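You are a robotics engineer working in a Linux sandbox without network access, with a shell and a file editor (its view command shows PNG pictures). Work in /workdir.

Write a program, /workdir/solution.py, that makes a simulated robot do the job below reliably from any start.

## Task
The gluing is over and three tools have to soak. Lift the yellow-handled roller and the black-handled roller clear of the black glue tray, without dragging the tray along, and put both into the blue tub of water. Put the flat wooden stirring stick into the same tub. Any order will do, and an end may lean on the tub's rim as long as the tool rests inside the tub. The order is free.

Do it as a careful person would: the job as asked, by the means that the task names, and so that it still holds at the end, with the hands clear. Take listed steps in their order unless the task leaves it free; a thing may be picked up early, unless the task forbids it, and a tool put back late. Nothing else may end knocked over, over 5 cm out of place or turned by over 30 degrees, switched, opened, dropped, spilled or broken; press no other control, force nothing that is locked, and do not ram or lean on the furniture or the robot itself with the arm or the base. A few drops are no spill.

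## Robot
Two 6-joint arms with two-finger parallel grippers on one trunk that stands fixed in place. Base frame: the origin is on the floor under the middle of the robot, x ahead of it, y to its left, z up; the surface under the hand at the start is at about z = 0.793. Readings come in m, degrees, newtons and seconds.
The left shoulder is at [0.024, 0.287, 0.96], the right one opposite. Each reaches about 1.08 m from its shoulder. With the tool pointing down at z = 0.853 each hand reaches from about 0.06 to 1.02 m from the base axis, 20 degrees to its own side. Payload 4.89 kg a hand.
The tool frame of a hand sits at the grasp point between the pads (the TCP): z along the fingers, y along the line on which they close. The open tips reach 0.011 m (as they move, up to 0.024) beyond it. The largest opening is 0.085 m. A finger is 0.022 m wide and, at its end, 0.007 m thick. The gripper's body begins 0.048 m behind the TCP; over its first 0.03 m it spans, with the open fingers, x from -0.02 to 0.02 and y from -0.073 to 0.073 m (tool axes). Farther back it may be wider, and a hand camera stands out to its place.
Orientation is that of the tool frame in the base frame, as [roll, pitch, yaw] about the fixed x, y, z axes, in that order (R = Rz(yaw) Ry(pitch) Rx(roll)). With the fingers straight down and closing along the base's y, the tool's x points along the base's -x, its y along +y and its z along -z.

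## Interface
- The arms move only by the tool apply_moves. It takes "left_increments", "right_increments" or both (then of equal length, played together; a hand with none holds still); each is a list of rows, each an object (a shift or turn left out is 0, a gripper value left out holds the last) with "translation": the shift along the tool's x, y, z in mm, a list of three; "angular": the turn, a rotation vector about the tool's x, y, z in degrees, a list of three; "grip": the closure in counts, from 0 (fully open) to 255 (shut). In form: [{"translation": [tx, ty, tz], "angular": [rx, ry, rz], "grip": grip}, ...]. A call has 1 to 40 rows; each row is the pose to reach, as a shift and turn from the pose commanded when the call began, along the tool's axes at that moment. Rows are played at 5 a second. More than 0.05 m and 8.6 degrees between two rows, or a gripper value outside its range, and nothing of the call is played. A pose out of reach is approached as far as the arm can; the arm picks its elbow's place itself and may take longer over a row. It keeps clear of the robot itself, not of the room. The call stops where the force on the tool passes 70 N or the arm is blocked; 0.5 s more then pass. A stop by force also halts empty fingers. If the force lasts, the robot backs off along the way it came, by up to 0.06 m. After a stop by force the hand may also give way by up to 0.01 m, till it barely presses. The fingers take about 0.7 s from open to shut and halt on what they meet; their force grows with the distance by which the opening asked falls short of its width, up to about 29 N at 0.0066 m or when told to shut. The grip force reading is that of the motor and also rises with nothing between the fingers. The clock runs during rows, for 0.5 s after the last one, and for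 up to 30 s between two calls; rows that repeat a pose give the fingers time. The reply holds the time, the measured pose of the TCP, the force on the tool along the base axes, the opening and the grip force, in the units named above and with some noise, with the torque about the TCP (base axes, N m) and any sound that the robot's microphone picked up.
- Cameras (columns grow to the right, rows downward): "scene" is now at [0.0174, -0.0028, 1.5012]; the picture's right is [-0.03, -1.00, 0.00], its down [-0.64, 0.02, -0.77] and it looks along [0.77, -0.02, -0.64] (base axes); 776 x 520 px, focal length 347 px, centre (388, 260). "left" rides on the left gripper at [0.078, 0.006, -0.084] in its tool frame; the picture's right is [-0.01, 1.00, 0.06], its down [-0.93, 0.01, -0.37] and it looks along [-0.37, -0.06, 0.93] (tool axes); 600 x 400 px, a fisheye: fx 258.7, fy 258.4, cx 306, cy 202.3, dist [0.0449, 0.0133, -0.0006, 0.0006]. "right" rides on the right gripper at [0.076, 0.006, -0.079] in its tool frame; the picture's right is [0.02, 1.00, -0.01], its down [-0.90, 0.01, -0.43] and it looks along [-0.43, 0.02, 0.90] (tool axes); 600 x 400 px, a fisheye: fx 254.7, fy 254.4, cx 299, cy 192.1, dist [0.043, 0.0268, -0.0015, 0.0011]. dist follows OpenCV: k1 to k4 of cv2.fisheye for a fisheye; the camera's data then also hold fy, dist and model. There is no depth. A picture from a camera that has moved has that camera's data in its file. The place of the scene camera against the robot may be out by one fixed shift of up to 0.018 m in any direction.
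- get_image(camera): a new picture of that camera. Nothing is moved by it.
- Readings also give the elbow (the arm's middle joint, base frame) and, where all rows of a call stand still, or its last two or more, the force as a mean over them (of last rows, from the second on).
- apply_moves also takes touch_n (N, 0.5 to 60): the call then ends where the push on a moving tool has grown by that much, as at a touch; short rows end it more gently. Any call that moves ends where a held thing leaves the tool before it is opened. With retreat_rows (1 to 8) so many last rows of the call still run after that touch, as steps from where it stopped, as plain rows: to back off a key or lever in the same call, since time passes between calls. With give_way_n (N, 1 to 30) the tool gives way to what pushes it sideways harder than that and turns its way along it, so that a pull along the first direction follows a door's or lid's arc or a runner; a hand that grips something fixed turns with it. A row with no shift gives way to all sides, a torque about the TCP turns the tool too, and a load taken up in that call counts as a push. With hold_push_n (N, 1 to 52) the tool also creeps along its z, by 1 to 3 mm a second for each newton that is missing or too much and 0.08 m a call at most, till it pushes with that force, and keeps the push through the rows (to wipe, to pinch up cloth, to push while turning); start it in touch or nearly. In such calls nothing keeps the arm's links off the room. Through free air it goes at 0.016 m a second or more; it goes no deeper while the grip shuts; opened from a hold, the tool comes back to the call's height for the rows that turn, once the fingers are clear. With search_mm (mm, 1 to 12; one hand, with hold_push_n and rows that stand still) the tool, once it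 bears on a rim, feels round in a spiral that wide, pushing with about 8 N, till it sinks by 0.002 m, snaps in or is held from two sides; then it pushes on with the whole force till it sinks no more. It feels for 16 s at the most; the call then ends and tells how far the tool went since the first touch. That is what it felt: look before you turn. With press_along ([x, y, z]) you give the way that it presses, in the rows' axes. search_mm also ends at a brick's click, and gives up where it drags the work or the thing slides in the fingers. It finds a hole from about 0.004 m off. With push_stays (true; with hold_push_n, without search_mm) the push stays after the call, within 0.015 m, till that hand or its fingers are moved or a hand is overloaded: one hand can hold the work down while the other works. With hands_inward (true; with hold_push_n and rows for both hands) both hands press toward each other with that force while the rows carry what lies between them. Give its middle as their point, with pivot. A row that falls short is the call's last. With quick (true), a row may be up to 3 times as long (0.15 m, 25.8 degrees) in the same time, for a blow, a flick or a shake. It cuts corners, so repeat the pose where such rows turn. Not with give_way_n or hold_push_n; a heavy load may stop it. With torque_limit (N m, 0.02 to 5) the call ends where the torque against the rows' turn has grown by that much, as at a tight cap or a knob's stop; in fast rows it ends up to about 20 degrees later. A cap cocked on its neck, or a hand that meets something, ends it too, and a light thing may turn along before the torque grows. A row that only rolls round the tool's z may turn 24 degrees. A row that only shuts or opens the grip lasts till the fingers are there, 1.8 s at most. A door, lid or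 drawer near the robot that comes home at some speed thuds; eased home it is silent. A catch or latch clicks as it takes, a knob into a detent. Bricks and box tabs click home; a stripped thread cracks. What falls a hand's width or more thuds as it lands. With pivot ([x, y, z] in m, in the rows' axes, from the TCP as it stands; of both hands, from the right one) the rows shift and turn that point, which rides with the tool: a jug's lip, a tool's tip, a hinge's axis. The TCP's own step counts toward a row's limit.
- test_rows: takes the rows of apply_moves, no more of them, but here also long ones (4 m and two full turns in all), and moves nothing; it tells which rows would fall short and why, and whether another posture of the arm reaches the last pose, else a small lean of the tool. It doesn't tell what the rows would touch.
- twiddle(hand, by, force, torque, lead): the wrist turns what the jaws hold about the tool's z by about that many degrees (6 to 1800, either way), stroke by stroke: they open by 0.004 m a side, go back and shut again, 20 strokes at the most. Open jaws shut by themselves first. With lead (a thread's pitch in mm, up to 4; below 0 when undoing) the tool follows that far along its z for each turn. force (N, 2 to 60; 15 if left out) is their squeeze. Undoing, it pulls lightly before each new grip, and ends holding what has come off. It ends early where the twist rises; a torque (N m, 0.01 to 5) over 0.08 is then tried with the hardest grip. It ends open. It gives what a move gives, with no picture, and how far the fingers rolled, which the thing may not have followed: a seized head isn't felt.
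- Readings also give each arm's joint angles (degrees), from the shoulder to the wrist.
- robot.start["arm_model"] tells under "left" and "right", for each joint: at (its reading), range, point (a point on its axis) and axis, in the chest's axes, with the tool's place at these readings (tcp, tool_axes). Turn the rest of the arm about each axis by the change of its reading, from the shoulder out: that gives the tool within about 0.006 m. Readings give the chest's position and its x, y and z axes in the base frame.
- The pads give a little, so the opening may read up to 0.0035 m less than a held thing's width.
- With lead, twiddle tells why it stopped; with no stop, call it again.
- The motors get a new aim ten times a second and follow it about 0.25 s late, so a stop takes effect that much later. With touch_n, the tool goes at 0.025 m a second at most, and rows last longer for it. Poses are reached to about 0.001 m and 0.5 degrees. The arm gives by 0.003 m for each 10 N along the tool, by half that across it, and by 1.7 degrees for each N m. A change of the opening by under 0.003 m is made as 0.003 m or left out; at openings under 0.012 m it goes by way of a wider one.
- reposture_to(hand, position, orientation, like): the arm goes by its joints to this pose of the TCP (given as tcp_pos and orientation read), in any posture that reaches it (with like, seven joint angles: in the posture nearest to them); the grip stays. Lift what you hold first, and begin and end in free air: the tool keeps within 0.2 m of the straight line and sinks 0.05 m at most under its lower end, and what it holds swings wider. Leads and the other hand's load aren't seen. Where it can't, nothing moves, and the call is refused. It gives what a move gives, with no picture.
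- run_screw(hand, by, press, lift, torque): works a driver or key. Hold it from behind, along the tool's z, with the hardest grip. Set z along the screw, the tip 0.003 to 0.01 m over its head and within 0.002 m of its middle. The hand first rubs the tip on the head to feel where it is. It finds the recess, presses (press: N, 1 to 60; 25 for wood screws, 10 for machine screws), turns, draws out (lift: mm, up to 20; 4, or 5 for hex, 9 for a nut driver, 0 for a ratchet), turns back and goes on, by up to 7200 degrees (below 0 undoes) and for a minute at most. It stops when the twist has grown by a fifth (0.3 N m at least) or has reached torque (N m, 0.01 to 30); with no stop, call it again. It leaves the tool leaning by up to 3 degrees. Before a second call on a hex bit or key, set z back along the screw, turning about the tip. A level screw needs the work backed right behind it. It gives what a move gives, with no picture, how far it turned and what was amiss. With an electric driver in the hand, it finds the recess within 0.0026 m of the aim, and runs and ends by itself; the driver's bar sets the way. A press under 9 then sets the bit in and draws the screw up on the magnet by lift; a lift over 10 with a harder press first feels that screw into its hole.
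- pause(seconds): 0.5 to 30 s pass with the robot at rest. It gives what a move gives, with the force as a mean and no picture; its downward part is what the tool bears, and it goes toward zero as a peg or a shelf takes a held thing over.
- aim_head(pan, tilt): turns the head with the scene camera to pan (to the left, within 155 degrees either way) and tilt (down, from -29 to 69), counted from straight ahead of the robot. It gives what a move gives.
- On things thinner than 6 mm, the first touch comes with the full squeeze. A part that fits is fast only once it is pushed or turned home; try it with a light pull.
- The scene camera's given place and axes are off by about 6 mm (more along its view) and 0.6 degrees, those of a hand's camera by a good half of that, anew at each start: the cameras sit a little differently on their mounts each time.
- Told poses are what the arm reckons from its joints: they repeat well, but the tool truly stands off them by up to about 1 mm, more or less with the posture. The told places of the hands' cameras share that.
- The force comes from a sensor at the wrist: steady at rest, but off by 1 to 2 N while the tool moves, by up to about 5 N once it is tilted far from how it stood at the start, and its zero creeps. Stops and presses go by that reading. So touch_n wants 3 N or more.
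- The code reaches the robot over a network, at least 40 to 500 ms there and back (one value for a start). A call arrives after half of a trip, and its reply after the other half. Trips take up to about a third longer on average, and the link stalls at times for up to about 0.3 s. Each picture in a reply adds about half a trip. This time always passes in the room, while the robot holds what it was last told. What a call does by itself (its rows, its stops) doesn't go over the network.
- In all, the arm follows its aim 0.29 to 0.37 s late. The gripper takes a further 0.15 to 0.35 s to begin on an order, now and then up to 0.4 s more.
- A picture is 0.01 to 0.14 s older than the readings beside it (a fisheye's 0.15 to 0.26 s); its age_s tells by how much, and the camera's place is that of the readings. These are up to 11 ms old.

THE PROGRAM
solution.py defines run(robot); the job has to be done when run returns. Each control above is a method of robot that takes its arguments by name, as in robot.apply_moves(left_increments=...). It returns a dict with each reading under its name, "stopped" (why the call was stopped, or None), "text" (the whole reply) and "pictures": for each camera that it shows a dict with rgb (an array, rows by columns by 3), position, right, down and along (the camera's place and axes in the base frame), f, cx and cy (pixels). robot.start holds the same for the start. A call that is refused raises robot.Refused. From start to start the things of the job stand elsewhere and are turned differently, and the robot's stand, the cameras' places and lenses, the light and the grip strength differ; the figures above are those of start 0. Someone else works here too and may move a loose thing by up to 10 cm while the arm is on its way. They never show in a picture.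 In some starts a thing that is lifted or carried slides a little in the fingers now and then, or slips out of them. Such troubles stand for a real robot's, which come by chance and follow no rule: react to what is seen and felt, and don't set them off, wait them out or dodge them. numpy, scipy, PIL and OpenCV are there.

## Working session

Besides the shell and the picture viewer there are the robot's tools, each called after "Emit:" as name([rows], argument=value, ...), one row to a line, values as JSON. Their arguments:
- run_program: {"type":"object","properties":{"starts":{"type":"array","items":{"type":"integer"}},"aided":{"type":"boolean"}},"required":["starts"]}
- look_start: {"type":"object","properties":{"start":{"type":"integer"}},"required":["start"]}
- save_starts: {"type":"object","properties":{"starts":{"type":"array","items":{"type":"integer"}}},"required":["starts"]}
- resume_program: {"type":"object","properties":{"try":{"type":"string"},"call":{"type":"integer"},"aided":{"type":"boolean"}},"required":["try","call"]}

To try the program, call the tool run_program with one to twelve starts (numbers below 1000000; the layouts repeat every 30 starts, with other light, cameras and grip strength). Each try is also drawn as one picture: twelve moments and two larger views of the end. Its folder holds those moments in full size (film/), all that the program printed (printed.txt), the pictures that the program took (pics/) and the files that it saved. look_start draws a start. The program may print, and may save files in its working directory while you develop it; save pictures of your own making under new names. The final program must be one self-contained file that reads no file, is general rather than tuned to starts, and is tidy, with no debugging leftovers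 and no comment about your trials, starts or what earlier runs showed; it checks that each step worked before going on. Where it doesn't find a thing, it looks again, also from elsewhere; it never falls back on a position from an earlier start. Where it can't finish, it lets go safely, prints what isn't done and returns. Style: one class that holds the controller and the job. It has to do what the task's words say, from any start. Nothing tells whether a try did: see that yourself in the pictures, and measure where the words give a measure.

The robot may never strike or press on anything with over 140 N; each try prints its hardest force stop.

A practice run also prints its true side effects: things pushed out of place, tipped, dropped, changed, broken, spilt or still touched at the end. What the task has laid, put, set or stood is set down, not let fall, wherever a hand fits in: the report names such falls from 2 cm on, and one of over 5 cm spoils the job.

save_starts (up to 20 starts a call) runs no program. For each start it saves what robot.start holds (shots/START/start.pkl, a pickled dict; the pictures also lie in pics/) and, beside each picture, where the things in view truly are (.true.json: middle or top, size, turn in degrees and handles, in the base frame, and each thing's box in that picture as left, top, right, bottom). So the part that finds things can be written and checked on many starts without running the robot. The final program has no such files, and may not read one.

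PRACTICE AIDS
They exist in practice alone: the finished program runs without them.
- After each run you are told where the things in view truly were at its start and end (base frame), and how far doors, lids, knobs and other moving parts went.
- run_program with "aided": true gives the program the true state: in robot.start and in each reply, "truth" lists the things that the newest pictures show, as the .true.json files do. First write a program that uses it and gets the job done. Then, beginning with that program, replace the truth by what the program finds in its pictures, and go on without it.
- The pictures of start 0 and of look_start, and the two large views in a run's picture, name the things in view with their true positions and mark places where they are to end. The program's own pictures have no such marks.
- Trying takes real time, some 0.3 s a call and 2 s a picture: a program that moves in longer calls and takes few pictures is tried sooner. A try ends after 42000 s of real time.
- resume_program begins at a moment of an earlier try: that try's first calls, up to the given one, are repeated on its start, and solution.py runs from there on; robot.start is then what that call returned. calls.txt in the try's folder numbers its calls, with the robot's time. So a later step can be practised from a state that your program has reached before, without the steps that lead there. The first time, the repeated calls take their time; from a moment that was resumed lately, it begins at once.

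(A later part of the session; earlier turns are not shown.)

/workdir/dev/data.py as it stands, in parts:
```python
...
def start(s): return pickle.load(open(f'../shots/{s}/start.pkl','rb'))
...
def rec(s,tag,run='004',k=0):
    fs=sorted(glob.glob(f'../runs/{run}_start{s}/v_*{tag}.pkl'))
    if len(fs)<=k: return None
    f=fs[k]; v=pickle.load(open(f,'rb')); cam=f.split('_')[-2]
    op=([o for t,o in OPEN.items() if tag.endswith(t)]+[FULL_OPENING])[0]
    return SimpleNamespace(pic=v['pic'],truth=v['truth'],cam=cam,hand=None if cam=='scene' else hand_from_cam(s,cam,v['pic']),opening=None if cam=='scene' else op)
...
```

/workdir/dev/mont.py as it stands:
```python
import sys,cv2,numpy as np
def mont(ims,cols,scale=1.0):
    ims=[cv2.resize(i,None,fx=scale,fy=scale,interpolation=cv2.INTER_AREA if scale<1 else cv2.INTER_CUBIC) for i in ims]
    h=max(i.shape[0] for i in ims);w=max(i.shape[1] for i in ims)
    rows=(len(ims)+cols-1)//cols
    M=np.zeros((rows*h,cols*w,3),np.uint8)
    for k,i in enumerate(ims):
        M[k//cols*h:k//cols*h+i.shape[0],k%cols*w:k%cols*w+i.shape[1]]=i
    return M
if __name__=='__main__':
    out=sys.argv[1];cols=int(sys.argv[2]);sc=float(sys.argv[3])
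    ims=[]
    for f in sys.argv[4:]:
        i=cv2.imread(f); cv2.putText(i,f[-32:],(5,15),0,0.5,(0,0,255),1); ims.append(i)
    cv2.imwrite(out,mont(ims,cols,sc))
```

```bash
cd /workdir; ls; ls dev; cat dev/head.py
```

```text
dev
pics
runs
shots
solution.py
start0
base.py
cal.pkl
data.py
geo.py
head.py
m1.png
m2.png
mont.py
short.sh
t1.py
"""Put the stirring stick and the two glue rollers into the rinsing tub.

A pose is [x, y, z, heading, pitch, roll] in metres and degrees, with x ahead,
y to the left and z up; a positive pitch lowers the x axis.  A hand's x points
away from its camera, and a roller's x from the middle of its handle to its nap.
Things are found by fitting their outlines and colours to the cameras' pictures.
"""
from itertools import product
from types import SimpleNamespace

import cv2
import numpy as np
from scipy.spatial import cKDTree
from scipy.spatial.transform import Rotation

UP = np.array([0.0, 0.0, 1.0])
HAND_TO_TOOL = np.diag([-1.0, 1.0, -1.0])
FULL_OPENING = 0.0853
ROUGH_BENCH_HEIGHT = 0.793

TUB_HALF = np.array([0.097, 0.077])      # inside, along and across
TUB_LIP = 0.005
TUB_HEIGHT = 0.080
STICK_HALF = np.array([0.095, 0.009, 0.002])
HANDLE_HALF = 0.060
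HANDLE_RADIUS = 0.009
NAP_REACH = 0.183                        # from the handle's middle to the nap's axis
NAP_RADIUS = 0.018
NAP_HALF = {"black": 0.050, "yellow": 0.025}

COLOURS = ("blue", "yellow", "black", "pale", "wood", "ground", "pink")


# ---------------------------------------------------------------- geometry

def wrap(angle, period=360.0):
    return (angle + period / 2) % period - period / 2


def ramp(value, low, high):
    return np.clip((value - low) / (high - low), 0.0, 1.0)


def unit(vectors):
    return vectors / (np.linalg.norm(vectors, axis=-1, keepdims=True) + 1e-9)


def ahead(heading):
    return np.array([np.cos(np.radians(heading)), np.sin(np.radians(heading)), 0.0])


def pose_at(point, heading=0.0, pitch=0.0, roll=0.0):
    return np.array([*point, heading, pitch, roll], float)


def at_height(pose, z):
    return np.array([*pose[:2], z, *pose[3:]], float)


def axes_of(poses):
    return Rotation.from_euler("ZYX", np.asarray(poses)[..., 3:], degrees=True).as_matrix()


def pose_from(point, axes):
    return pose_at(point, *Rotation.from_matrix(axes).as_euler("ZYX", degrees=True))


def placed(pose, points):
    """Points of a thing's own frame, in the frame that its pose is given in."""
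    return np.asarray(points, float) @ axes_of(pose).T + pose[:3]


def local(pose, points):
    return (np.asarray(points, float) - pose[:3]) @ axes_of(pose)


def compose(outer, inner):
    return pose_from(placed(outer, inner[:3]), axes_of(outer) @ axes_of(inner))


def invert(pose):
    return pose_from(local(pose, np.zeros(3)), axes_of(pose).T)


def along_path(corners, spacing):
    """Points along a polyline, no farther apart than spacing."""
    corners = np.asarray(corners, float)
    parts = [np.linspace(a, b, int(np.ceil(np.linalg.norm((b - a)[:3]) / spacing)), endpoint=False)
             for a, b in zip(corners, corners[1:])]
    return np.vstack(parts + [corners[-1:]])


def tip_reach(opening):
    """How far the finger tips stand beyond the grasp point."""
    return np.interp(opening, [0.0, 0.018, 0.030, 0.040, 0.055, FULL_OPENING],
                     [0.0245, 0.0242, 0.0236, 0.0227, 0.0203, 0.011])


# ---------------------------------------------------------------- shapes
# An outline is a table of short strokes.  Columns: both ends (6), the axis of a
# round part (3), both ends' offsets across the line of sight (2) and along it
# (2), the normal of the face that has to be in sight (3) and a weight.

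def sharp_edge(corners, spacing, weight=1.0, facing=(0, 0, 0)):
    points = along_path(corners, spacing)
    return [[*a, *b, *unit(b - a), 0, 0, 0, 0, *facing, weight] for a, b in zip(points, points[1:])]


def round_sides(corners, spacing, weight=1.0):
    """Both silhouettes of a round part; each corner is x, y, z and radius."""
    points = along_path(corners, spacing)
    return [[*a[:3], *b[:3], *unit((b - a)[:3]), side * a[3], side * b[3], 0, 0, 0, 0, 0, weight]
            for a, b in zip(points, points[1:]) for side in (1, -1)]


def round_end(centre, outward, radius, weight=1.0):
    angles = np.radians([-50, -15, 15, 50])
    return [[*centre, *centre, *outward, *radius * np.sin(pair), *radius * np.cos(pair), 0, 0, 0, weight]
            for pair in zip(angles, angles[1:])]


def patch(colour, corners, spacing, weight):
    points = along_path(corners, spacing)
    return [[*point, COLOURS.index(colour), weight / len(points)] for point in points]


def shape(strokes, patches):
    return SimpleNamespace(strokes=np.array(strokes, np.float32), patches=np.array(patches, np.float32))


def rectangle(half, z=0.0):
    return [(half[0] * a, half[1] * b, z) for a, b in ((1, 1), (-1, 1), (-1, -1), (1, -1), (1, 1))]


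def fingers_shape():
    """The pads of the open hand, as its own camera sees them."""
    strokes, patches = [], []
    for side in (1, -1):
        inner, outer = side * FULL_OPENING / 2, side * (FULL_OPENING / 2 + 0.007)
        strokes += sharp_edge([(0.011, inner, 0.024), (0.011, inner, -0.011),
                               (-0.011, inner, -0.011), (-0.011, outer, -0.011)], 0.0025)
        strokes += sharp_edge([(-0.011, outer, -0.011), (-0.011, outer, 0.0265),
                               (-0.011, inner, 0.0265)], 0.0025, 0.5)
        patches += patch("black", [(0.004, inner, -0.006), (0.004, inner, 0.020)], 0.005, 0.1)
    return shape(strokes, patches)


def tub_shape():
    """The tub about the middle of its rim."""
    strokes = sharp_edge(rectangle(TUB_HALF + TUB_LIP), 0.016) + sharp_edge(rectangle(TUB_HALF), 0.016, 0.6)
    foot = np.array(rectangle(TUB_HALF + 0.003, -TUB_HEIGHT))
    for a, b in zip(foot, foot[1:]):
        strokes += sharp_edge([a, b], 0.024, facing=unit((a + b) * [1, 1, 0]))
    return shape(strokes, patch("blue", rectangle(TUB_HALF + TUB_LIP / 2), 0.03, 0.5)
                 + patch("blue", rectangle(TUB_HALF - 0.008), 0.04, 0.3))


def stick_shape():
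    length, width, top = STICK_HALF
    strokes, patches = [], patch("wood", [(-0.085, 0, top), (0.085, 0, top)], 0.02, 0.3)
    for sign in (1, -1):
        strokes += sharp_edge([(0.007 - length, sign * width, top), (length - 0.007, sign * width, top)], 0.008)
        strokes += sharp_edge([(sign * length, -0.004, top), (sign * length, 0.004, top)], 0.003, 1.5)
        for end in (1, -1):      # a line that runs on past the end is not the stick
            strokes += sharp_edge([(end * (length + 0.008), sign * width, top),
                                   (end * (length + 0.032), sign * width, top)], 0.009, -0.7)
        patches += patch("ground", [(-0.08, sign * 0.018, 0), (0.08, sign * 0.018, 0)], 0.03, 0.1)
    return shape(strokes, patches)


def roller_parts(colour):
    """Handle, wire and nap as lines of x, y, z and radius."""
    half = NAP_HALF[colour]
    handle = [(-HANDLE_HALF, 0, 0, 0.007), (0, 0, 0, 0.012), (HANDLE_HALF, 0, 0, 0.008)]
    wire = [(x, y, 0, 0.0025) for x, y in
            ((HANDLE_HALF, 0), (0.112, 0), (0.150, -half - 0.012), (NAP_REACH - 0.005, -half - 0.012))]
    nap = [(NAP_REACH, -half, 0, NAP_RADIUS), (NAP_REACH, half, 0, NAP_RADIUS)]
    return handle, wire, nap


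def roller_shape(colour):
    handle, wire, nap = roller_parts(colour)
    strokes = round_sides(handle, 0.0101) + round_sides(wire, 0.014, 0.8) + round_sides(nap, 0.0126)
    strokes += round_end(handle[0][:3], (-1, 0, 0), handle[0][3], 1.5)
    strokes += round_end(handle[-1][:3], (1, 0, 0), handle[-1][3])
    strokes += round_end(nap[0][:3], (0, -1, 0), NAP_RADIUS) + round_end(nap[1][:3], (0, 1, 0), NAP_RADIUS)
    inset = NAP_HALF[colour] - 0.008
    return shape(strokes, patch(colour, [(-0.054, 0, 0), (0.054, 0, 0)], 0.011, 0.6)
                 + patch("pale", [(NAP_REACH, -inset, 0), (NAP_REACH, inset, 0)], 0.012, 0.2))


SHAPES = {"fingers": fingers_shape(), "tub": tub_shape(), "stick": stick_shape(),
          "black": roller_shape("black"), "yellow": roller_shape("yellow")}


# ---------------------------------------------------------------- vision

def to_pixels(view, rays):
    """Columns and rows of directions that are given in the camera's axes."""
    x, y, z = np.moveaxis(rays, -1, 0)
    if view.dist is None:
        scale = 1 / np.maximum(z, 1e-4)
    else:
        radius = np.hypot(x, y) + 1e-9
        angle = np.arctan2(radius, z)
        square = np.minimum(angle * angle, 2.5)
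        k1, k2, k3, k4 = view.dist
        scale = angle * (1 + square * (k1 + square * (k2 + square * (k3 + square * k4)))) / radius
    return ((view.cx + view.fx * x * scale).astype(np.float32),
            (view.cy + view.fy * y * scale).astype(np.float32))


def project(view, points):
    return to_pixels(view, (points - view.eye) @ view.axes)


def sample(image, pixels):
    return cv2.remap(image, *pixels, cv2.INTER_LINEAR)


def level_grid(centre, half, z, cell):
    """Points of a level rectangle; rows run along x and columns along y."""
    x, y = np.meshgrid(*(np.arange(c - h, c + h, cell) for c, h in zip(centre, half)), indexing="ij")
    return np.dstack([x, y, np.full_like(x, z)])


def tint(rgb):
    """Log brightness, red against green, and yellow against blue."""
    red, green, blue = np.moveaxis(np.log(rgb + 12.0), -1, 0)
    return np.stack([(red + green + blue) / 3, red - green, (red + green) / 2 - blue], -1)


def colour_maps(rgb, bench_tint):
    """How well each pixel suits each of COLOURS, judged against the bench's own colour."""
    light, red, yellow = np.moveaxis(tint(cv2.GaussianBlur(rgb, (0, 0), 0.8)) - bench_tint, -1, 0)
    blue = ramp(-red - 0.5 * yellow, 0.32, 0.45)
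    wood = ramp(abs(red - 0.02), 0.14, 0.08) * ramp(abs(yellow - 0.11), 0.30, 0.21) * ramp(light, -0.8, -0.5)
    maps = {"blue": blue, "wood": wood, "ground": np.maximum(blue, wood),
            "yellow": ramp(yellow - 2 * np.maximum(red - 0.2, 0), 0.33, 0.6),
            "black": ramp(light, -0.2, -0.55) * ramp(yellow, 0.2, 0.0) * (1 - blue),
            "pale": ramp(light, -0.45, 0.0) * (1 - blue),
            "pink": ramp(red, 0.02, 0.1) * ramp(yellow, -0.12, -0.24)}
    return np.dstack([maps[name] for name in COLOURS]).astype(np.float32)


def edge_field(rgb, blur, valid):
    """Doubled direction (a unit vector) and strength over the grain of the edge at each pixel."""
    smooth = cv2.GaussianBlur(rgb, (0, 0), blur)
    dx, dy = cv2.Scharr(smooth, -1, 1, 0, scale=1 / 32), cv2.Scharr(smooth, -1, 0, 1, scale=1 / 32)
    doubled = np.dstack([(dy * dy - dx * dx).sum(2), -2 * (dx * dy).sum(2)])
    strength = np.sqrt(np.linalg.norm(doubled, axis=2))
    grain = np.percentile(strength[valid > 0.5], 30) if (valid > 0.5).any() else 0.0
    return unit(doubled), (strength / (0.6 + 1.5 * grain))[..., None]


def edge_maps(rgb, valid):
    """Edges for a wide search, for judging a fit and for polishing it."""
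    direction, strength = edge_field(rgb, 1.0, valid)
    plain = direction * strength ** 2 / (1 + strength ** 2)
    return {"wide": cv2.GaussianBlur(plain, (0, 0), 2.5), "plain": plain,
            "sharp": direction * np.log1p(strength ** 2) / 4}


def outline(strokes, eyes):
    """Ends of the strokes as seen from each of the eyes, and whether they face that eye."""
    ends, axis = strokes[:, :6].reshape(-1, 2, 3), strokes[:, 6:9]
    sight = ends.mean(1) - eyes[:, None]
    across = unit(np.cross(axis, sight))
    behind = np.cross(axis, across) * np.sign((axis * sight).sum(-1, keepdims=True))
    points = (ends + strokes[:, 9:11, None] * across[:, :, None] + strokes[:, 11:13, None] * behind[:, :, None])
    return points, (strokes[:, 13:16] * sight).sum(-1) <= 0


def evidence(view, form, poses, edges):
    """For each pose: edge agreement, edge weight in sight, colour agreement, colour weight in sight."""
    turned = np.swapaxes(axes_of(poses), 1, 2)
    eyes = (turned @ (view.eye - poses[:, :3])[..., None])[..., 0].astype(np.float32)
    cameras = (turned @ view.axes).astype(np.float32)
    points, facing = outline(form.strokes, eyes)
    column, row = to_pixels(view, (points.reshape(len(poses), -1, 3) - eyes[:, None]) @ cameras)
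    middle = (column[:, ::2] + column[:, 1::2]) / 2, (row[:, ::2] + row[:, 1::2]) / 2
    dx, dy = column[:, ::2] - column[:, 1::2], row[:, ::2] - row[:, 1::2]
    field = sample(view.edges[edges], middle)
    agreement = (field[..., 0] * (dx * dx - dy * dy) + field[..., 1] * 2 * dx * dy) / (dx * dx + dy * dy + 1e-6)
    weight = form.strokes[:, 16]
    agreement = np.where(weight < 0, np.maximum(agreement, 0), agreement)
    weight = weight * facing * sample(view.valid, middle) / weight[weight > 0].sum()

    spots = to_pixels(view, (form.patches[:, :3] - eyes[:, None]) @ cameras)
    suits = np.zeros_like(spots[0])
    for index in np.unique(form.patches[:, 3]).astype(int):
        own = form.patches[:, 3] == index
        suits[:, own] = sample(view.colours[index], spots)[:, own]
    share = form.patches[:, 4] * sample(view.valid, spots)
    return np.array([(agreement * weight).sum(1), np.maximum(weight, 0).sum(1), (suits * share).sum(1), share.sum(1)])


def merit(views, form, poses, edges):
    """Agreement beyond chance, so that what is out of sight counts neither way."""
    edge, edge_seen, colour, colour_seen = np.mean([evidence(view, form, poses, edges) for view in views], 0)
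    return edge - 0.15 * edge_seen + colour - 0.5 * colour_seen


def judge(views, name, pose):
    """A sighting: the pose with its merit, its mean agreements and the share that was in sight."""
    form = SHAPES[name]
    edge, edge_seen, colour, colour_seen = np.mean([evidence(view, form, pose[None], "plain")[:, 0]
                                                    for view in views], 0)
    return SimpleNamespace(pose=pose, merit=merit(views, form, pose[None], "plain")[0], seen=edge_seen,
                           edge=edge / max(edge_seen, 0.1), colour=colour / max(colour_seen, 0.05))


def climb(views, name, pose, spread, edges, rounds, anchor=None, slack=None):
    """Evolve a pose toward the best merit; slack is how far it may cheaply stray from the anchor."""
    random = np.random.default_rng(0)
    spread = np.asarray(spread, float)
    covariance, best, best_value = np.eye(6), pose, -np.inf
    shares = np.log(12.5 / np.arange(1, 13))
    shares /= shares.sum()
    for _ in range(rounds):
        steps = random.standard_normal((80, 6)) @ np.linalg.cholesky(covariance + 1e-9 * np.eye(6)).T
        steps[0] = 0
        poses = pose + steps * spread
        values = merit(views, SHAPES[name], poses, edges)
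        if anchor is not None:
            values -= 0.01 * (((poses - anchor) / slack) ** 2).sum(1)
        order = np.argsort(-values)[:len(shares)]
        if values[order[0]] > best_value:
            best, best_value = poses[order[0]], values[order[0]]
        covariance = 0.4 * covariance + 0.6 * (steps[order].T * shares) @ steps[order]
        pose = shares @ poses[order]
    return best


def fit(views, name, guess, spread):
    """Refine a guess that may be out by about spread in each of its six figures."""
    spread = np.asarray(spread, float)
    slack = 2 * spread + 1e-6
    starts = (guess, climb(views, name, guess, spread, "wide", 10, guess, slack))
    poses = [climb(views, name, start, spread * 0.4, "plain", 10, guess, slack) for start in starts]
    pose = max(poses, key=lambda pose: judge(views, name, pose).merit)
    return judge(views, name, climb(views, name, pose, spread * 0.15, "sharp", 12, guess, slack))


def scan(view, name, centre, half, z, count):
    """The likeliest level poses of a thing at height z within a rectangle, by template matching."""
    cell, bins, form = 0.002, 12, SHAPES[name]
    ends, facing = outline(form.strokes, np.array([[0, 0, 9.0]]))
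    ends, weights = ends[0, facing[0]], form.strokes[facing[0], 16]
    weights = weights / weights[weights > 0].sum()
    border = int(np.linalg.norm(ends, axis=2).max() / cell) + 2
    grid = level_grid(centre, np.add(half, border * cell), z, cell)
    pixels = project(view, grid)
    valid = cv2.erode(sample(view.valid, pixels), np.ones((3, 3)))
    direction, strength = edge_field(sample(cv2.GaussianBlur(view.rgb, (0, 0), 0.7), pixels), 0.7, valid)
    field = direction * strength ** 2 / (1 + strength ** 2)
    layers = [(cv2.dilate(field @ np.float32([np.cos(a), np.sin(a)]), np.ones((2, 2))) - 0.25) * valid
              for a in np.arange(bins) * 2 * np.pi / bins]
    layers += [(sample(colour, pixels) - 0.5) * valid for colour in view.colours]
    rows, columns = np.subtract(valid.shape, 2 * border)
    turns = ([(heading, 0, roll) for heading in range(-180, 180, 3) for roll in (0, 180)] if name in NAP_HALF
             else [(heading, 0, 0) for heading in range(-90, 90, 2)])
    best = np.full((rows, columns), -9, np.float32)
    best_turn = np.zeros((rows, columns), int)
    for index, turn in enumerate(turns):
        pose = pose_at((0, 0, 0), *turn)
        turned = placed(pose, ends)
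        run = turned[:, 1] - turned[:, 0]
        kinds = np.r_[np.round(np.arctan2(run[:, 0], run[:, 1]) * bins / np.pi) % bins, bins + form.patches[:, 3]]
        offsets = np.round(np.vstack([turned.mean(1), placed(pose, form.patches[:, :3])])[:, :2] / cell) + border
        total = np.zeros((rows, columns), np.float32)
        for kind, (i, j), weight in zip(kinds.astype(int), offsets.astype(int), np.r_[weights, form.patches[:, 4]]):
            cv2.scaleAdd(layers[kind][i:i + rows, j:j + columns], float(weight), total, total)
        best_turn[total > best] = index
        np.maximum(best, total, out=best)
    found = []
    for _ in range(count):
        i, j = np.unravel_index(best.argmax(), best.shape)
        found.append(pose_at(grid[i + border, j + border], *turns[best_turn[i, j]]))
        cv2.circle(best, (int(j), int(i)), 8, -9, -1)
    return found


def gripper_blocks(opening):
    """Corners of blocks, in the hand's frame, that cover the gripper in its own camera."""
    tip, gap = -tip_reach(opening), opening / 2
    knuckle = [(0.016, gap + 0.002, tip + 0.040), (0.016, gap + 0.034, tip + 0.040),
               (0.021, 0.012, 0.075), (0.021, 0.068, 0.075)]
    blocks = [[(0.011, gap, tip), (0.011, gap + 0.008, tip), (0.011, gap, tip + 0.038),
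               (0.011, gap + 0.018, tip + 0.038), (0.008, gap + 0.014, tip + 0.012)], knuckle]
    blocks = [[(front * x, side * y, z) for x, y, z in block for front in (1, -1)]
              for block in blocks for side in (1, -1)]
    return [np.array(block) for block in blocks] + [np.array(list(product((-0.034, 0.03), (-0.04, 0.04), (0.056, 0.075))))]


def make_view(picture, bench_tint, hand=None, opening=None, shift=(0, 0, 0)):
    """A picture prepared for fitting.  With a hand's pose, its camera is shifted and its gripper masked."""
    rgb = picture["rgb"].astype(np.float32)
    fisheye = picture.get("model") == "fisheye"
    view = SimpleNamespace(
        rgb=rgb, hand=hand, eye=np.array(picture["position"], float),
        axes=np.column_stack([picture["right"], picture["down"], picture["along"]]),
        fx=picture["f"], fy=picture.get("fy", picture["f"]), cx=picture["cx"], cy=picture["cy"],
        dist=[float(k) for k in picture["dist"]] if fisheye else None)
    valid = np.ones(rgb.shape[:2], np.uint8)
    if fisheye:
        lit = np.argwhere(cv2.GaussianBlur(rgb.max(2), (0, 0), 2) > 20)[:, ::-1].astype(np.int32)
        valid = cv2.fillConvexPoly(valid * 0, cv2.convexHull(np.ascontiguousarray(lit)), 1)
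    if hand is not None:
        view.eye += axes_of(hand) @ shift
    if opening is not None:
        for block in gripper_blocks(opening):
            points = along_path([corner for pair in product(block, block) for corner in pair], 0.01)
            pixels = np.column_stack(project(view, placed(hand, points)))
            cv2.fillConvexPoly(valid, cv2.convexHull(pixels.round().astype(np.int32)), 0)
    view.valid = cv2.erode(valid, np.ones((5, 5)), borderValue=0).astype(np.float32)
    view.edges = edge_maps(rgb, view.valid)
    if bench_tint is None:
        pixels = project(view, level_grid((0.58, -0.05), (0.12, 0.5), ROUGH_BENCH_HEIGHT, 0.005))
        bench_tint = commonest(tint(sample(cv2.blur(rgb, (5, 5)), pixels))[sample(view.valid, pixels) > 0.9])
    view.bench_tint = bench_tint
    view.colours = cv2.split(colour_maps(rgb, bench_tint))
    return view


def commonest(tints):
    """The middle of the largest cluster of tints."""
    middle = np.median(tints, 0)
    for _ in range(4):
        distance = np.linalg.norm((tints - middle) * [0.3, 1, 1], axis=1)
        middle = np.median(tints[distance <= np.median(distance)], 0)
    return middle


def from_hand(view):
    """The same view with the hand's frame as its world."""
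    return SimpleNamespace(**{**vars(view), "eye": local(view.hand, view.eye),
                              "axes": axes_of(view.hand).T @ view.axes})
```

```bash
cd /workdir; cat dev/data.py dev/base.py dev/t1.py; cat dev/short.sh; ls runs
```

```text
import glob,pickle,json,re,time
import numpy as np, cv2
import head as H
from head import *
from mont import mont
np.set_printoptions(precision=1,suppress=True,linewidth=170)
def handpose(d,h): return pose_from(np.array(d[h+'_tcp_pos']),Rotation.from_euler('xyz',d[h+'_orientation'],degrees=True).as_matrix()@HAND_TO_TOOL)
def campose(p):
    A=np.column_stack([p['right'],p['down'],p['along']]); return np.array(p['position']),Rotation.from_matrix(A).as_matrix()
def start(s): return pickle.load(open(f'../shots/{s}/start.pkl','rb'))
def hand_from_cam(s,h,p):
    d=start(s); hp=handpose(d,h); e0,A0=campose(d['pictures'][h]); e,A=campose(p)
    R=A@A0.T@axes_of(hp); return pose_from(e-R@local(hp,e0),R)
OPEN={'stick45':.04,'held':.018,'tub':.018,'pre':.055,'seated':.018}
def rec(s,tag,run='004',k=0):
    fs=sorted(glob.glob(f'../runs/{run}_start{s}/v_*{tag}.pkl'))
    if len(fs)<=k: return None
    f=fs[k]; v=pickle.load(open(f,'rb')); cam=f.split('_')[-2]
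    op=([o for t,o in OPEN.items() if tag.endswith(t)]+[FULL_OPENING])[0]
    return SimpleNamespace(pic=v['pic'],truth=v['truth'],cam=cam,hand=None if cam=='scene' else hand_from_cam(s,cam,v['pic']),opening=None if cam=='scene' else op)
def true_pose(T,name):
    if name=='tub':
        o=T['rinsing tub']; return pose_at(np.array(o['centre'])+[0,0,.04],o['yaw'])
    if name=='stick':
        o=T['stirring stick']; return pose_at(o['centre'],o['yaw'])
    o=T[name+' glue roller']; p=pose_at(o['centre'],wrap(o['yaw']+90),o['tilt'])
    return pose_at(placed(p,[-.0635,.0085,0]),*p[3:])
def err(p,t,name):
    d=p-t; d[3]=wrap(d[3],360 if name in NAP_HALF else 180); d[5]=wrap(d[5])
    d[:3]=1000*local(pose_at(t[:3],t[3]),p[:3]) if name!='tub' else d[:3]*1000
    return d
def draw(view,items,sc=1,mask=True):
    im=view.rgb[:,:,::-1].copy()
    if mask: im[view.valid<.5]=im[view.valid<.5]*.7+[0,0,50]
    im=cv2.resize(im.clip(0,255).astype(np.uint8),None,fx=sc,fy=sc,interpolation=cv2.INTER_CUBIC)
    for name,pose in items:
        st=SHAPES[name].strokes
        pts,f=outline(st,local(pose,view.eye)[None]); pts=pts[0][f[0]&(st[:,16]>0)]
        px=np.stack(project(view,placed(pose,pts)),-1)
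        cv2.polylines(im,list((((px+.5)*sc-.5)*16).round().astype(np.int32)),False,(0,255,0),1,cv2.LINE_AA,4)
    return im
import numpy as np, cv2, pickle, json
from scipy.spatial.transform import Rotation as Rot

def down(yaw, pitch=0.0):
    """fingers down; -x of tool points along heading yaw; pitch>0 lowers the heading"""
    return Rot.from_euler('z', yaw, degrees=True).as_matrix() @ Rot.from_euler('y', pitch, degrees=True).as_matrix() @ np.diag([-1.0, 1.0, -1.0])

class B:
    def __init__(s, robot):
        s.r = robot; s.st = robot.start; s.n = 0; s.truth = {}
        s.note(robot.start)
    def note(s, rep):
        if 'left_tcp_pos' in rep: s.st = rep
        t = rep.get('truth')
        if t:
            for o in (t['things'] if isinstance(t, dict) and 'things' in t else t):
                if isinstance(o, dict): s.truth[o['name']] = o
        return rep
    def pose(s, h):
        return np.array(s.st[h + '_tcp_pos']), Rot.from_euler('xyz', s.st[h + '_orientation'], degrees=True).as_matrix()
    def rows(s, h, p, R=None, grip=None, step=0.04, turn=8.0):
        p0, R0 = s.pose(h)
        R = R0 if R is None else R
        d = R0.T @ (np.asarray(p) - p0); rv = np.degrees(Rot.from_matrix(R0.T @ R).as_rotvec())
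        n = int(max(1, np.ceil(np.linalg.norm(d) / step), np.ceil(np.linalg.norm(rv) / turn)))
        n = min(n, 40)
        rows = [dict(translation=(d * 1000 * k / n).tolist(), angular=(rv * k / n).tolist()) for k in range(1, n + 1)]
        if grip is not None: rows[0]['grip'] = grip
        return rows
    def move(s, h, p, R=None, grip=None, step=0.04, turn=8.0, **kw):
        rep = s.note(s.r.apply_moves(**{h + '_increments': s.rows(h, p, R, grip, step, turn)}, **kw))
        s.log(h, 'aim', np.round(p, 4), 'at', rep[h + '_tcp_pos'], rep[h + '_orientation'], 'F', rep[h + '_contact_force'], 'T', rep[h + '_torque'], 'w', rep[h + '_grip_width'], rep[h+'_finger_force'], rep['stopped'], 't', rep['time_s'])
        return rep
    def grip(s, h, g, n=1):
        rep = s.note(s.r.apply_moves(**{h + '_increments': [dict(grip=g)] * n}))
        s.log(h, 'grip', g, 'at', rep[h + '_tcp_pos'], 'F', rep[h + '_contact_force'], 'w', rep[h + '_grip_width'], rep[h+'_finger_force'], rep['stopped'], 't', rep['time_s'])
        return rep
    def pic(s, cam, tag=''):
        rep = s.note(s.r.get_image(camera=cam))
        p = rep['pictures'][cam]
        pickle.dump(dict(pic=p, truth=dict(s.truth)), open(f'v_{s.n:02d}_{cam}_{tag}.pkl', 'wb')); s.n += 1
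        return rep
    def log(s, *a):
        with open('log.txt', 'a') as f: print(*a, file=f)

def cnt(w): return int(np.clip((0.0853 - w) / 0.0853 * 255, 0, 255))
def hv(a): return np.array([np.cos(np.radians(a)), np.sin(np.radians(a)), 0.0])
Z = np.array([0, 0, 1.0])
def wrap(a, m=360): return (a + m / 2) % m - m / 2
from data import *
S={}
for s in (0,1,2,4,5,6,7,8,9,10):
  for h,tags in (('left',['left_survey','left_park','blaafter']),('right',['right_survey','stick140','stickafter'])):
    vs=[];bt=None
    for t in tags:
        r=rec(s,t); v=make_view(r.pic,bt,r.hand); bt=v.bench_tint; vs.append(from_hand(v))
    t0=time.time()
    f=fit(vs,'fingers',np.zeros(6),[.005,.005,.005,0,0,0]); dt=time.time()-t0
    single=[fit([v],'fingers',np.zeros(6),[.005,.005,.005,0,0,0]).pose[:3] for v in vs]
    print(s,h,f.pose[:3]*1000,'edge %.2f col %.2f'%(f.edge,f.colour),'dev',np.linalg.norm(np.array(single)-f.pose[:3],axis=1)*1000,'%.1fs'%dt)
    S[s,h]=(-f.pose[:3],bt)
print(np.mean([v[0] for v in S.values()],0)*1000,np.std([v[0] for v in S.values()],0)*1000)
pickle.dump(S,open('cal.pkl','wb'))
sed -E 's/stopped in row ([0-9]+) \((left|right) hand\): the force on the tool changed.*got/TOUCH/; s/ T \[[^]]*\]//; s/aim \[[^]]*\] //' | cut -c1-210
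002_start3
003_start3
004_start0
004_start1
004_start10
004_start2
004_start4
004_start5
004_start6
004_start7
004_start8
004_start9
005_start5
005_start8
005_start9
006_start1
006_start5
006_start8
007_start0
007_start1
```

View /workdir/start0/pics/000_scene.png

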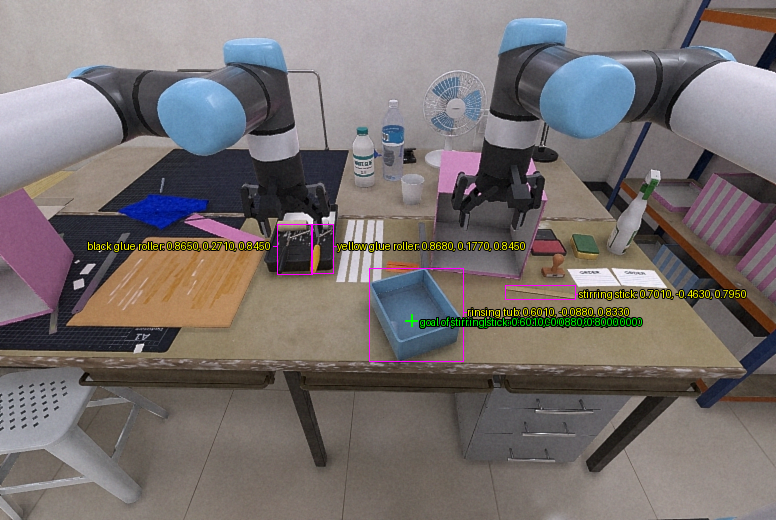

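```bash
cd /workdir; cat solution.py; ls runs/004_start0/*.pkl | xargs -n1 basename | tr '\n' ' '; cd dev; python3 -c "
from data import *
r=rec(0,'left_survey')
for k,v in r.truth.items(): print(v)
d=start(0); print(d.keys()); print({k:(v if k!='rgb' else v.shape) for k,v in d['pictures']['left'].items()})
"; ls ../shots/0/pics
```

```text
import numpy as np, cv2, pickle, json
from scipy.spatial.transform import Rotation as Rot

def down(yaw, pitch=0.0):
    """fingers down; -x of tool points along heading yaw; pitch>0 lowers the heading"""
    return Rot.from_euler('z', yaw, degrees=True).as_matrix() @ Rot.from_euler('y', pitch, degrees=True).as_matrix() @ np.diag([-1.0, 1.0, -1.0])

class B:
    def __init__(s, robot):
        s.r = robot; s.st = robot.start; s.n = 0; s.truth = {}
        s.note(robot.start)
    def note(s, rep):
        if 'left_tcp_pos' in rep: s.st = rep
        t = rep.get('truth')
        if t:
            for o in (t['things'] if isinstance(t, dict) and 'things' in t else t):
                if isinstance(o, dict): s.truth[o['name']] = o
        return rep
    def pose(s, h):
        return np.array(s.st[h + '_tcp_pos']), Rot.from_euler('xyz', s.st[h + '_orientation'], degrees=True).as_matrix()
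    def rows(s, h, p, R=None, grip=None, step=0.04, turn=8.0):
        p0, R0 = s.pose(h)
        R = R0 if R is None else R
        d = R0.T @ (np.asarray(p) - p0); rv = np.degrees(Rot.from_matrix(R0.T @ R).as_rotvec())
        n = int(max(1, np.ceil(np.linalg.norm(d) / step), np.ceil(np.linalg.norm(rv) / turn)))
        n = min(n, 40)
        rows = [dict(translation=(d * 1000 * k / n).tolist(), angular=(rv * k / n).tolist()) for k in range(1, n + 1)]
        if grip is not None: rows[0]['grip'] = grip
        return rows
    def move(s, h, p, R=None, grip=None, step=0.04, turn=8.0, **kw):
        rep = s.note(s.r.apply_moves(**{h + '_increments': s.rows(h, p, R, grip, step, turn)}, **kw))
        s.log(h, 'aim', np.round(p, 4), 'at', rep[h + '_tcp_pos'], rep[h + '_orientation'], 'F', rep[h + '_contact_force'], 'T', rep[h + '_torque'], 'w', rep[h + '_grip_width'], rep[h+'_finger_force'], rep['stopped'], 't', rep['time_s'])
        return rep
    def grip(s, h, g, n=1):
        rep = s.note(s.r.apply_moves(**{h + '_increments': [dict(grip=g)] * n}))
        s.log(h, 'grip', g, 'at', rep[h + '_tcp_pos'], 'F', rep[h + '_contact_force'], 'w', rep[h + '_grip_width'], rep[h+'_finger_force'], rep['stopped'], 't', rep['time_s'])
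        return rep
    def pic(s, cam, tag=''):
        rep = s.note(s.r.get_image(camera=cam))
        p = rep['pictures'][cam]
        pickle.dump(dict(pic=p, truth=dict(s.truth)), open(f'v_{s.n:02d}_{cam}_{tag}.pkl', 'wb')); s.n += 1
        return rep
    def log(s, *a):
        with open('log.txt', 'a') as f: print(*a, file=f)

def cnt(w): return int(np.clip((0.0853 - w) / 0.0853 * 255, 0, 255))
def hv(a): return np.array([np.cos(np.radians(a)), np.sin(np.radians(a)), 0.0])
Z = np.array([0, 0, 1.0])
def wrap(a, m=360): return (a + m / 2) % m - m / 2

def run(robot):
    b = B(robot)
    S = 'stirring stick'
    z0 = b.truth['rinsing tub']['foot_top_z'][0]
    def cen(n):
        c = np.array(b.truth[n]['centre']); c[2] = z0; return c
    def rel():
        p, R = b.pose('right'); o = b.truth[S]
        r = R.T @ (np.array(o['centre']) - p) * 1000
        return '%.0f,%.1f t%d' % (r[0], r[2], o['tilt'])
    b.move('right', [0.57, -0.3, z0 + 0.33], down(0))
    for g, seq in ((255, (15, -15) * 4), (255, (10, -20, 25, -25, 25, -25, 25, -25)), (cnt(0.014), (10, -20, 25, -25, 25, -25, 25, -25)), (255, (10, -10) * 4), (255, (15, -35, 35, -35, 35))):
        for hgt in (0.14, 0.035):
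            while True:
                c = cen(S); a = wrap(b.truth[S]['yaw'] - 30, 180) + 30
                b.move('right', c + Z * hgt, down(a), cnt(0.03))
                if np.linalg.norm(cen(S) - c) < 0.002: break
        b.move('right', c + Z * 0.01, down(a), touch_n=4, step=0.002)
        p, R = b.pose('right'); zt = p[2] - 0.0238
        b.grip('right', g); out = [rel()]
        b.move('right', p + Z * 0.005, down(a))
        c = np.array([0.55, -0.33, zt]); a = 90
        b.move('right', c + Z * 0.029, down(a), step=0.02); out.append(rel())
        for th in seq:
            R = down(a, th)
            tip = c + Z * (0.002 + 0.011 * abs(np.sin(np.radians(th))))
            b.move('right', tip - R[:, 2] * 0.024, R, turn=5); out.append('R' + rel())
        b.move('right', c + Z * 0.05, down(a), turn=4); out.append(rel()); b.pic('right', 'seated')
        b.move('right', c + Z * 0.035, down(a), turn=4)
        b.log('RES', g, seq, ' | '.join(out))
        b.grip('right', cnt(0.03))
        if b.truth[S]['centre'][2] < z0: break
v_00_left_survey.pkl v_01_right_survey.pkl v_02_left_park.pkl v_03_scene_survey.pkl v_04_right_stick140.pkl v_05_right_stick45.pkl v_06_right_stickheld.pkl v_07_right_sticktub.pkl v_08_right_stickafter.pkl v_09_left_blaA.pkl v_10_left_blaB.pkl v_11_left_blapre.pkl v_12_left_blaheld.pkl v_13_scene_blaheld.pkl v_14_left_blatub.pkl v_15_right_blatub.pkl v_16_scene_blatub.pkl v_17_left_blaafter.pkl v_18_left_yelA.pkl v_19_left_yelB.pkl v_20_left_yelpre.pkl v_21_left_yelheld.pkl v_22_scene_yelheld.pkl v_23_left_yeltub.pkl v_24_right_yeltub.pkl v_25_scene_yeltub.pkl v_26_left_yelafter.pkl v_27_scene_end.pkl {'name': 'yellow glue roller', 'centre': [0.868, 0.177, 0.845], 'size': [0.062, 0.247, 0.018], 'yaw': -88.0, 'tilt': 2, 'foot_top_z': [0.832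, 0.859]}
{'name': 'rinsing tub', 'centre': [0.601, -0.088, 0.833], 'size': [0.2, 0.16, 0.08], 'yaw': -160.0, 'tilt': 0, 'foot_top_z': [0.793, 0.873]}
{'name': 'black glue roller', 'centre': [0.865, 0.271, 0.845], 'size': [0.112, 0.247, 0.018], 'yaw': -88.0, 'tilt': 2, 'foot_top_z': [0.832, 0.859]}
{'name': 'stirring stick', 'centre': [0.701, -0.463, 0.795], 'size': [0.19, 0.018, 0.004], 'yaw': -103.0, 'tilt': 0, 'foot_top_z': [0.793, 0.797]}
{'name': 'glue tray', 'centre': [0.964, 0.243, 0.816], 'size': [0.2, 0.32, 0.046], 'yaw': -88.0, 'tilt': 0, 'foot_top_z': [0.793, 0.839]}
{'name': 'roller nap', 'centre': [0.988, 0.192, 0.841], 'moves': 'turns', 'axis': [0.03, -1.0, 0.0], 'pivot': [0.988, 0.192, 0.841], 'now': -1.5, 'shut_open': [0.0, 360.0]}
{'name': 'plain gift box', 'centre': [0.912, -0.316, 0.929], 'size': [0.272, 0.268, 0.272], 'yaw': -100.0, 'tilt': 0, 'foot_top_z': [0.793, 1.065]}
{'name': 'paper strip', 'centre': [0.922, 0.071, 0.793], 'corners': [[1.086, 0.052, 0.793], [1.087, 0.077, 0.793], [0.757, 0.089, 0.793], [0.756, 0.064, 0.793]], 'top_z': 0.793, 'own_corners': [[0.756, 0.064, 0.793], [1.086, 0.052, 0.793], [1.087, 0.077, 0.793], [0.757, 0.089, 0.793]], 'lies_open': 1.0}
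{'name': 'rubber stamp', 'centre': [0.776, -0.529, 0.832], 'size': [0.062, 0.032, 0.078], 'yaw': -92.0, 'tilt': 0, 'foot_top_z': [0.793, 0.871], 'handles': [[0.776, -0.529, 0.853]]}
{'name': 'cardboard glue board', 'centre': [0.789, 0.589, 0.797], 'size': [0.425, 0.382, 0.003], 'yaw': -92.0, 'tilt': 0, 'foot_top_z': [0.796, 0.799]}
dict_keys(['stopped', 'text', 'time_s', 'left_tcp_pos', 'left_orientation', 'left_contact_force', 'left_torque', 'left_grip_width', 'left_finger_force', 'left_joint angles', 'left_elbow', 'right_tcp_pos', 'right_orientation', 'right_contact_force', 'right_torque', 'right_grip_width', 'right_finger_force', 'right_joint angles', 'right_elbow', 'chest position', 'chest axes', 'head pan, tilt', 'pictures', 'arm_model'])
{'position': array([0.5, 0.2, 1.2]), 'right': array([ 0. ,  1. , -0.1]), 'down': array([0.9, 0. , 0.4]), 'along': array([ 0.4, -0.1, -0.9]), 'f': 258.7, 'cx': 306.0, 'cy': 202.3, 'fy': 258.4, 'dist': array([ 0.,  0., -0.,  0.]), 'model': 'fisheye', 'age_s': 0.195, 'rgb': (400, 600, 3)}
000_left.json
000_left.png
000_left.true.json
000_right.json
000_right.png
000_right.true.json
000_scene.json
000_scene.png
000_scene.true.json
```

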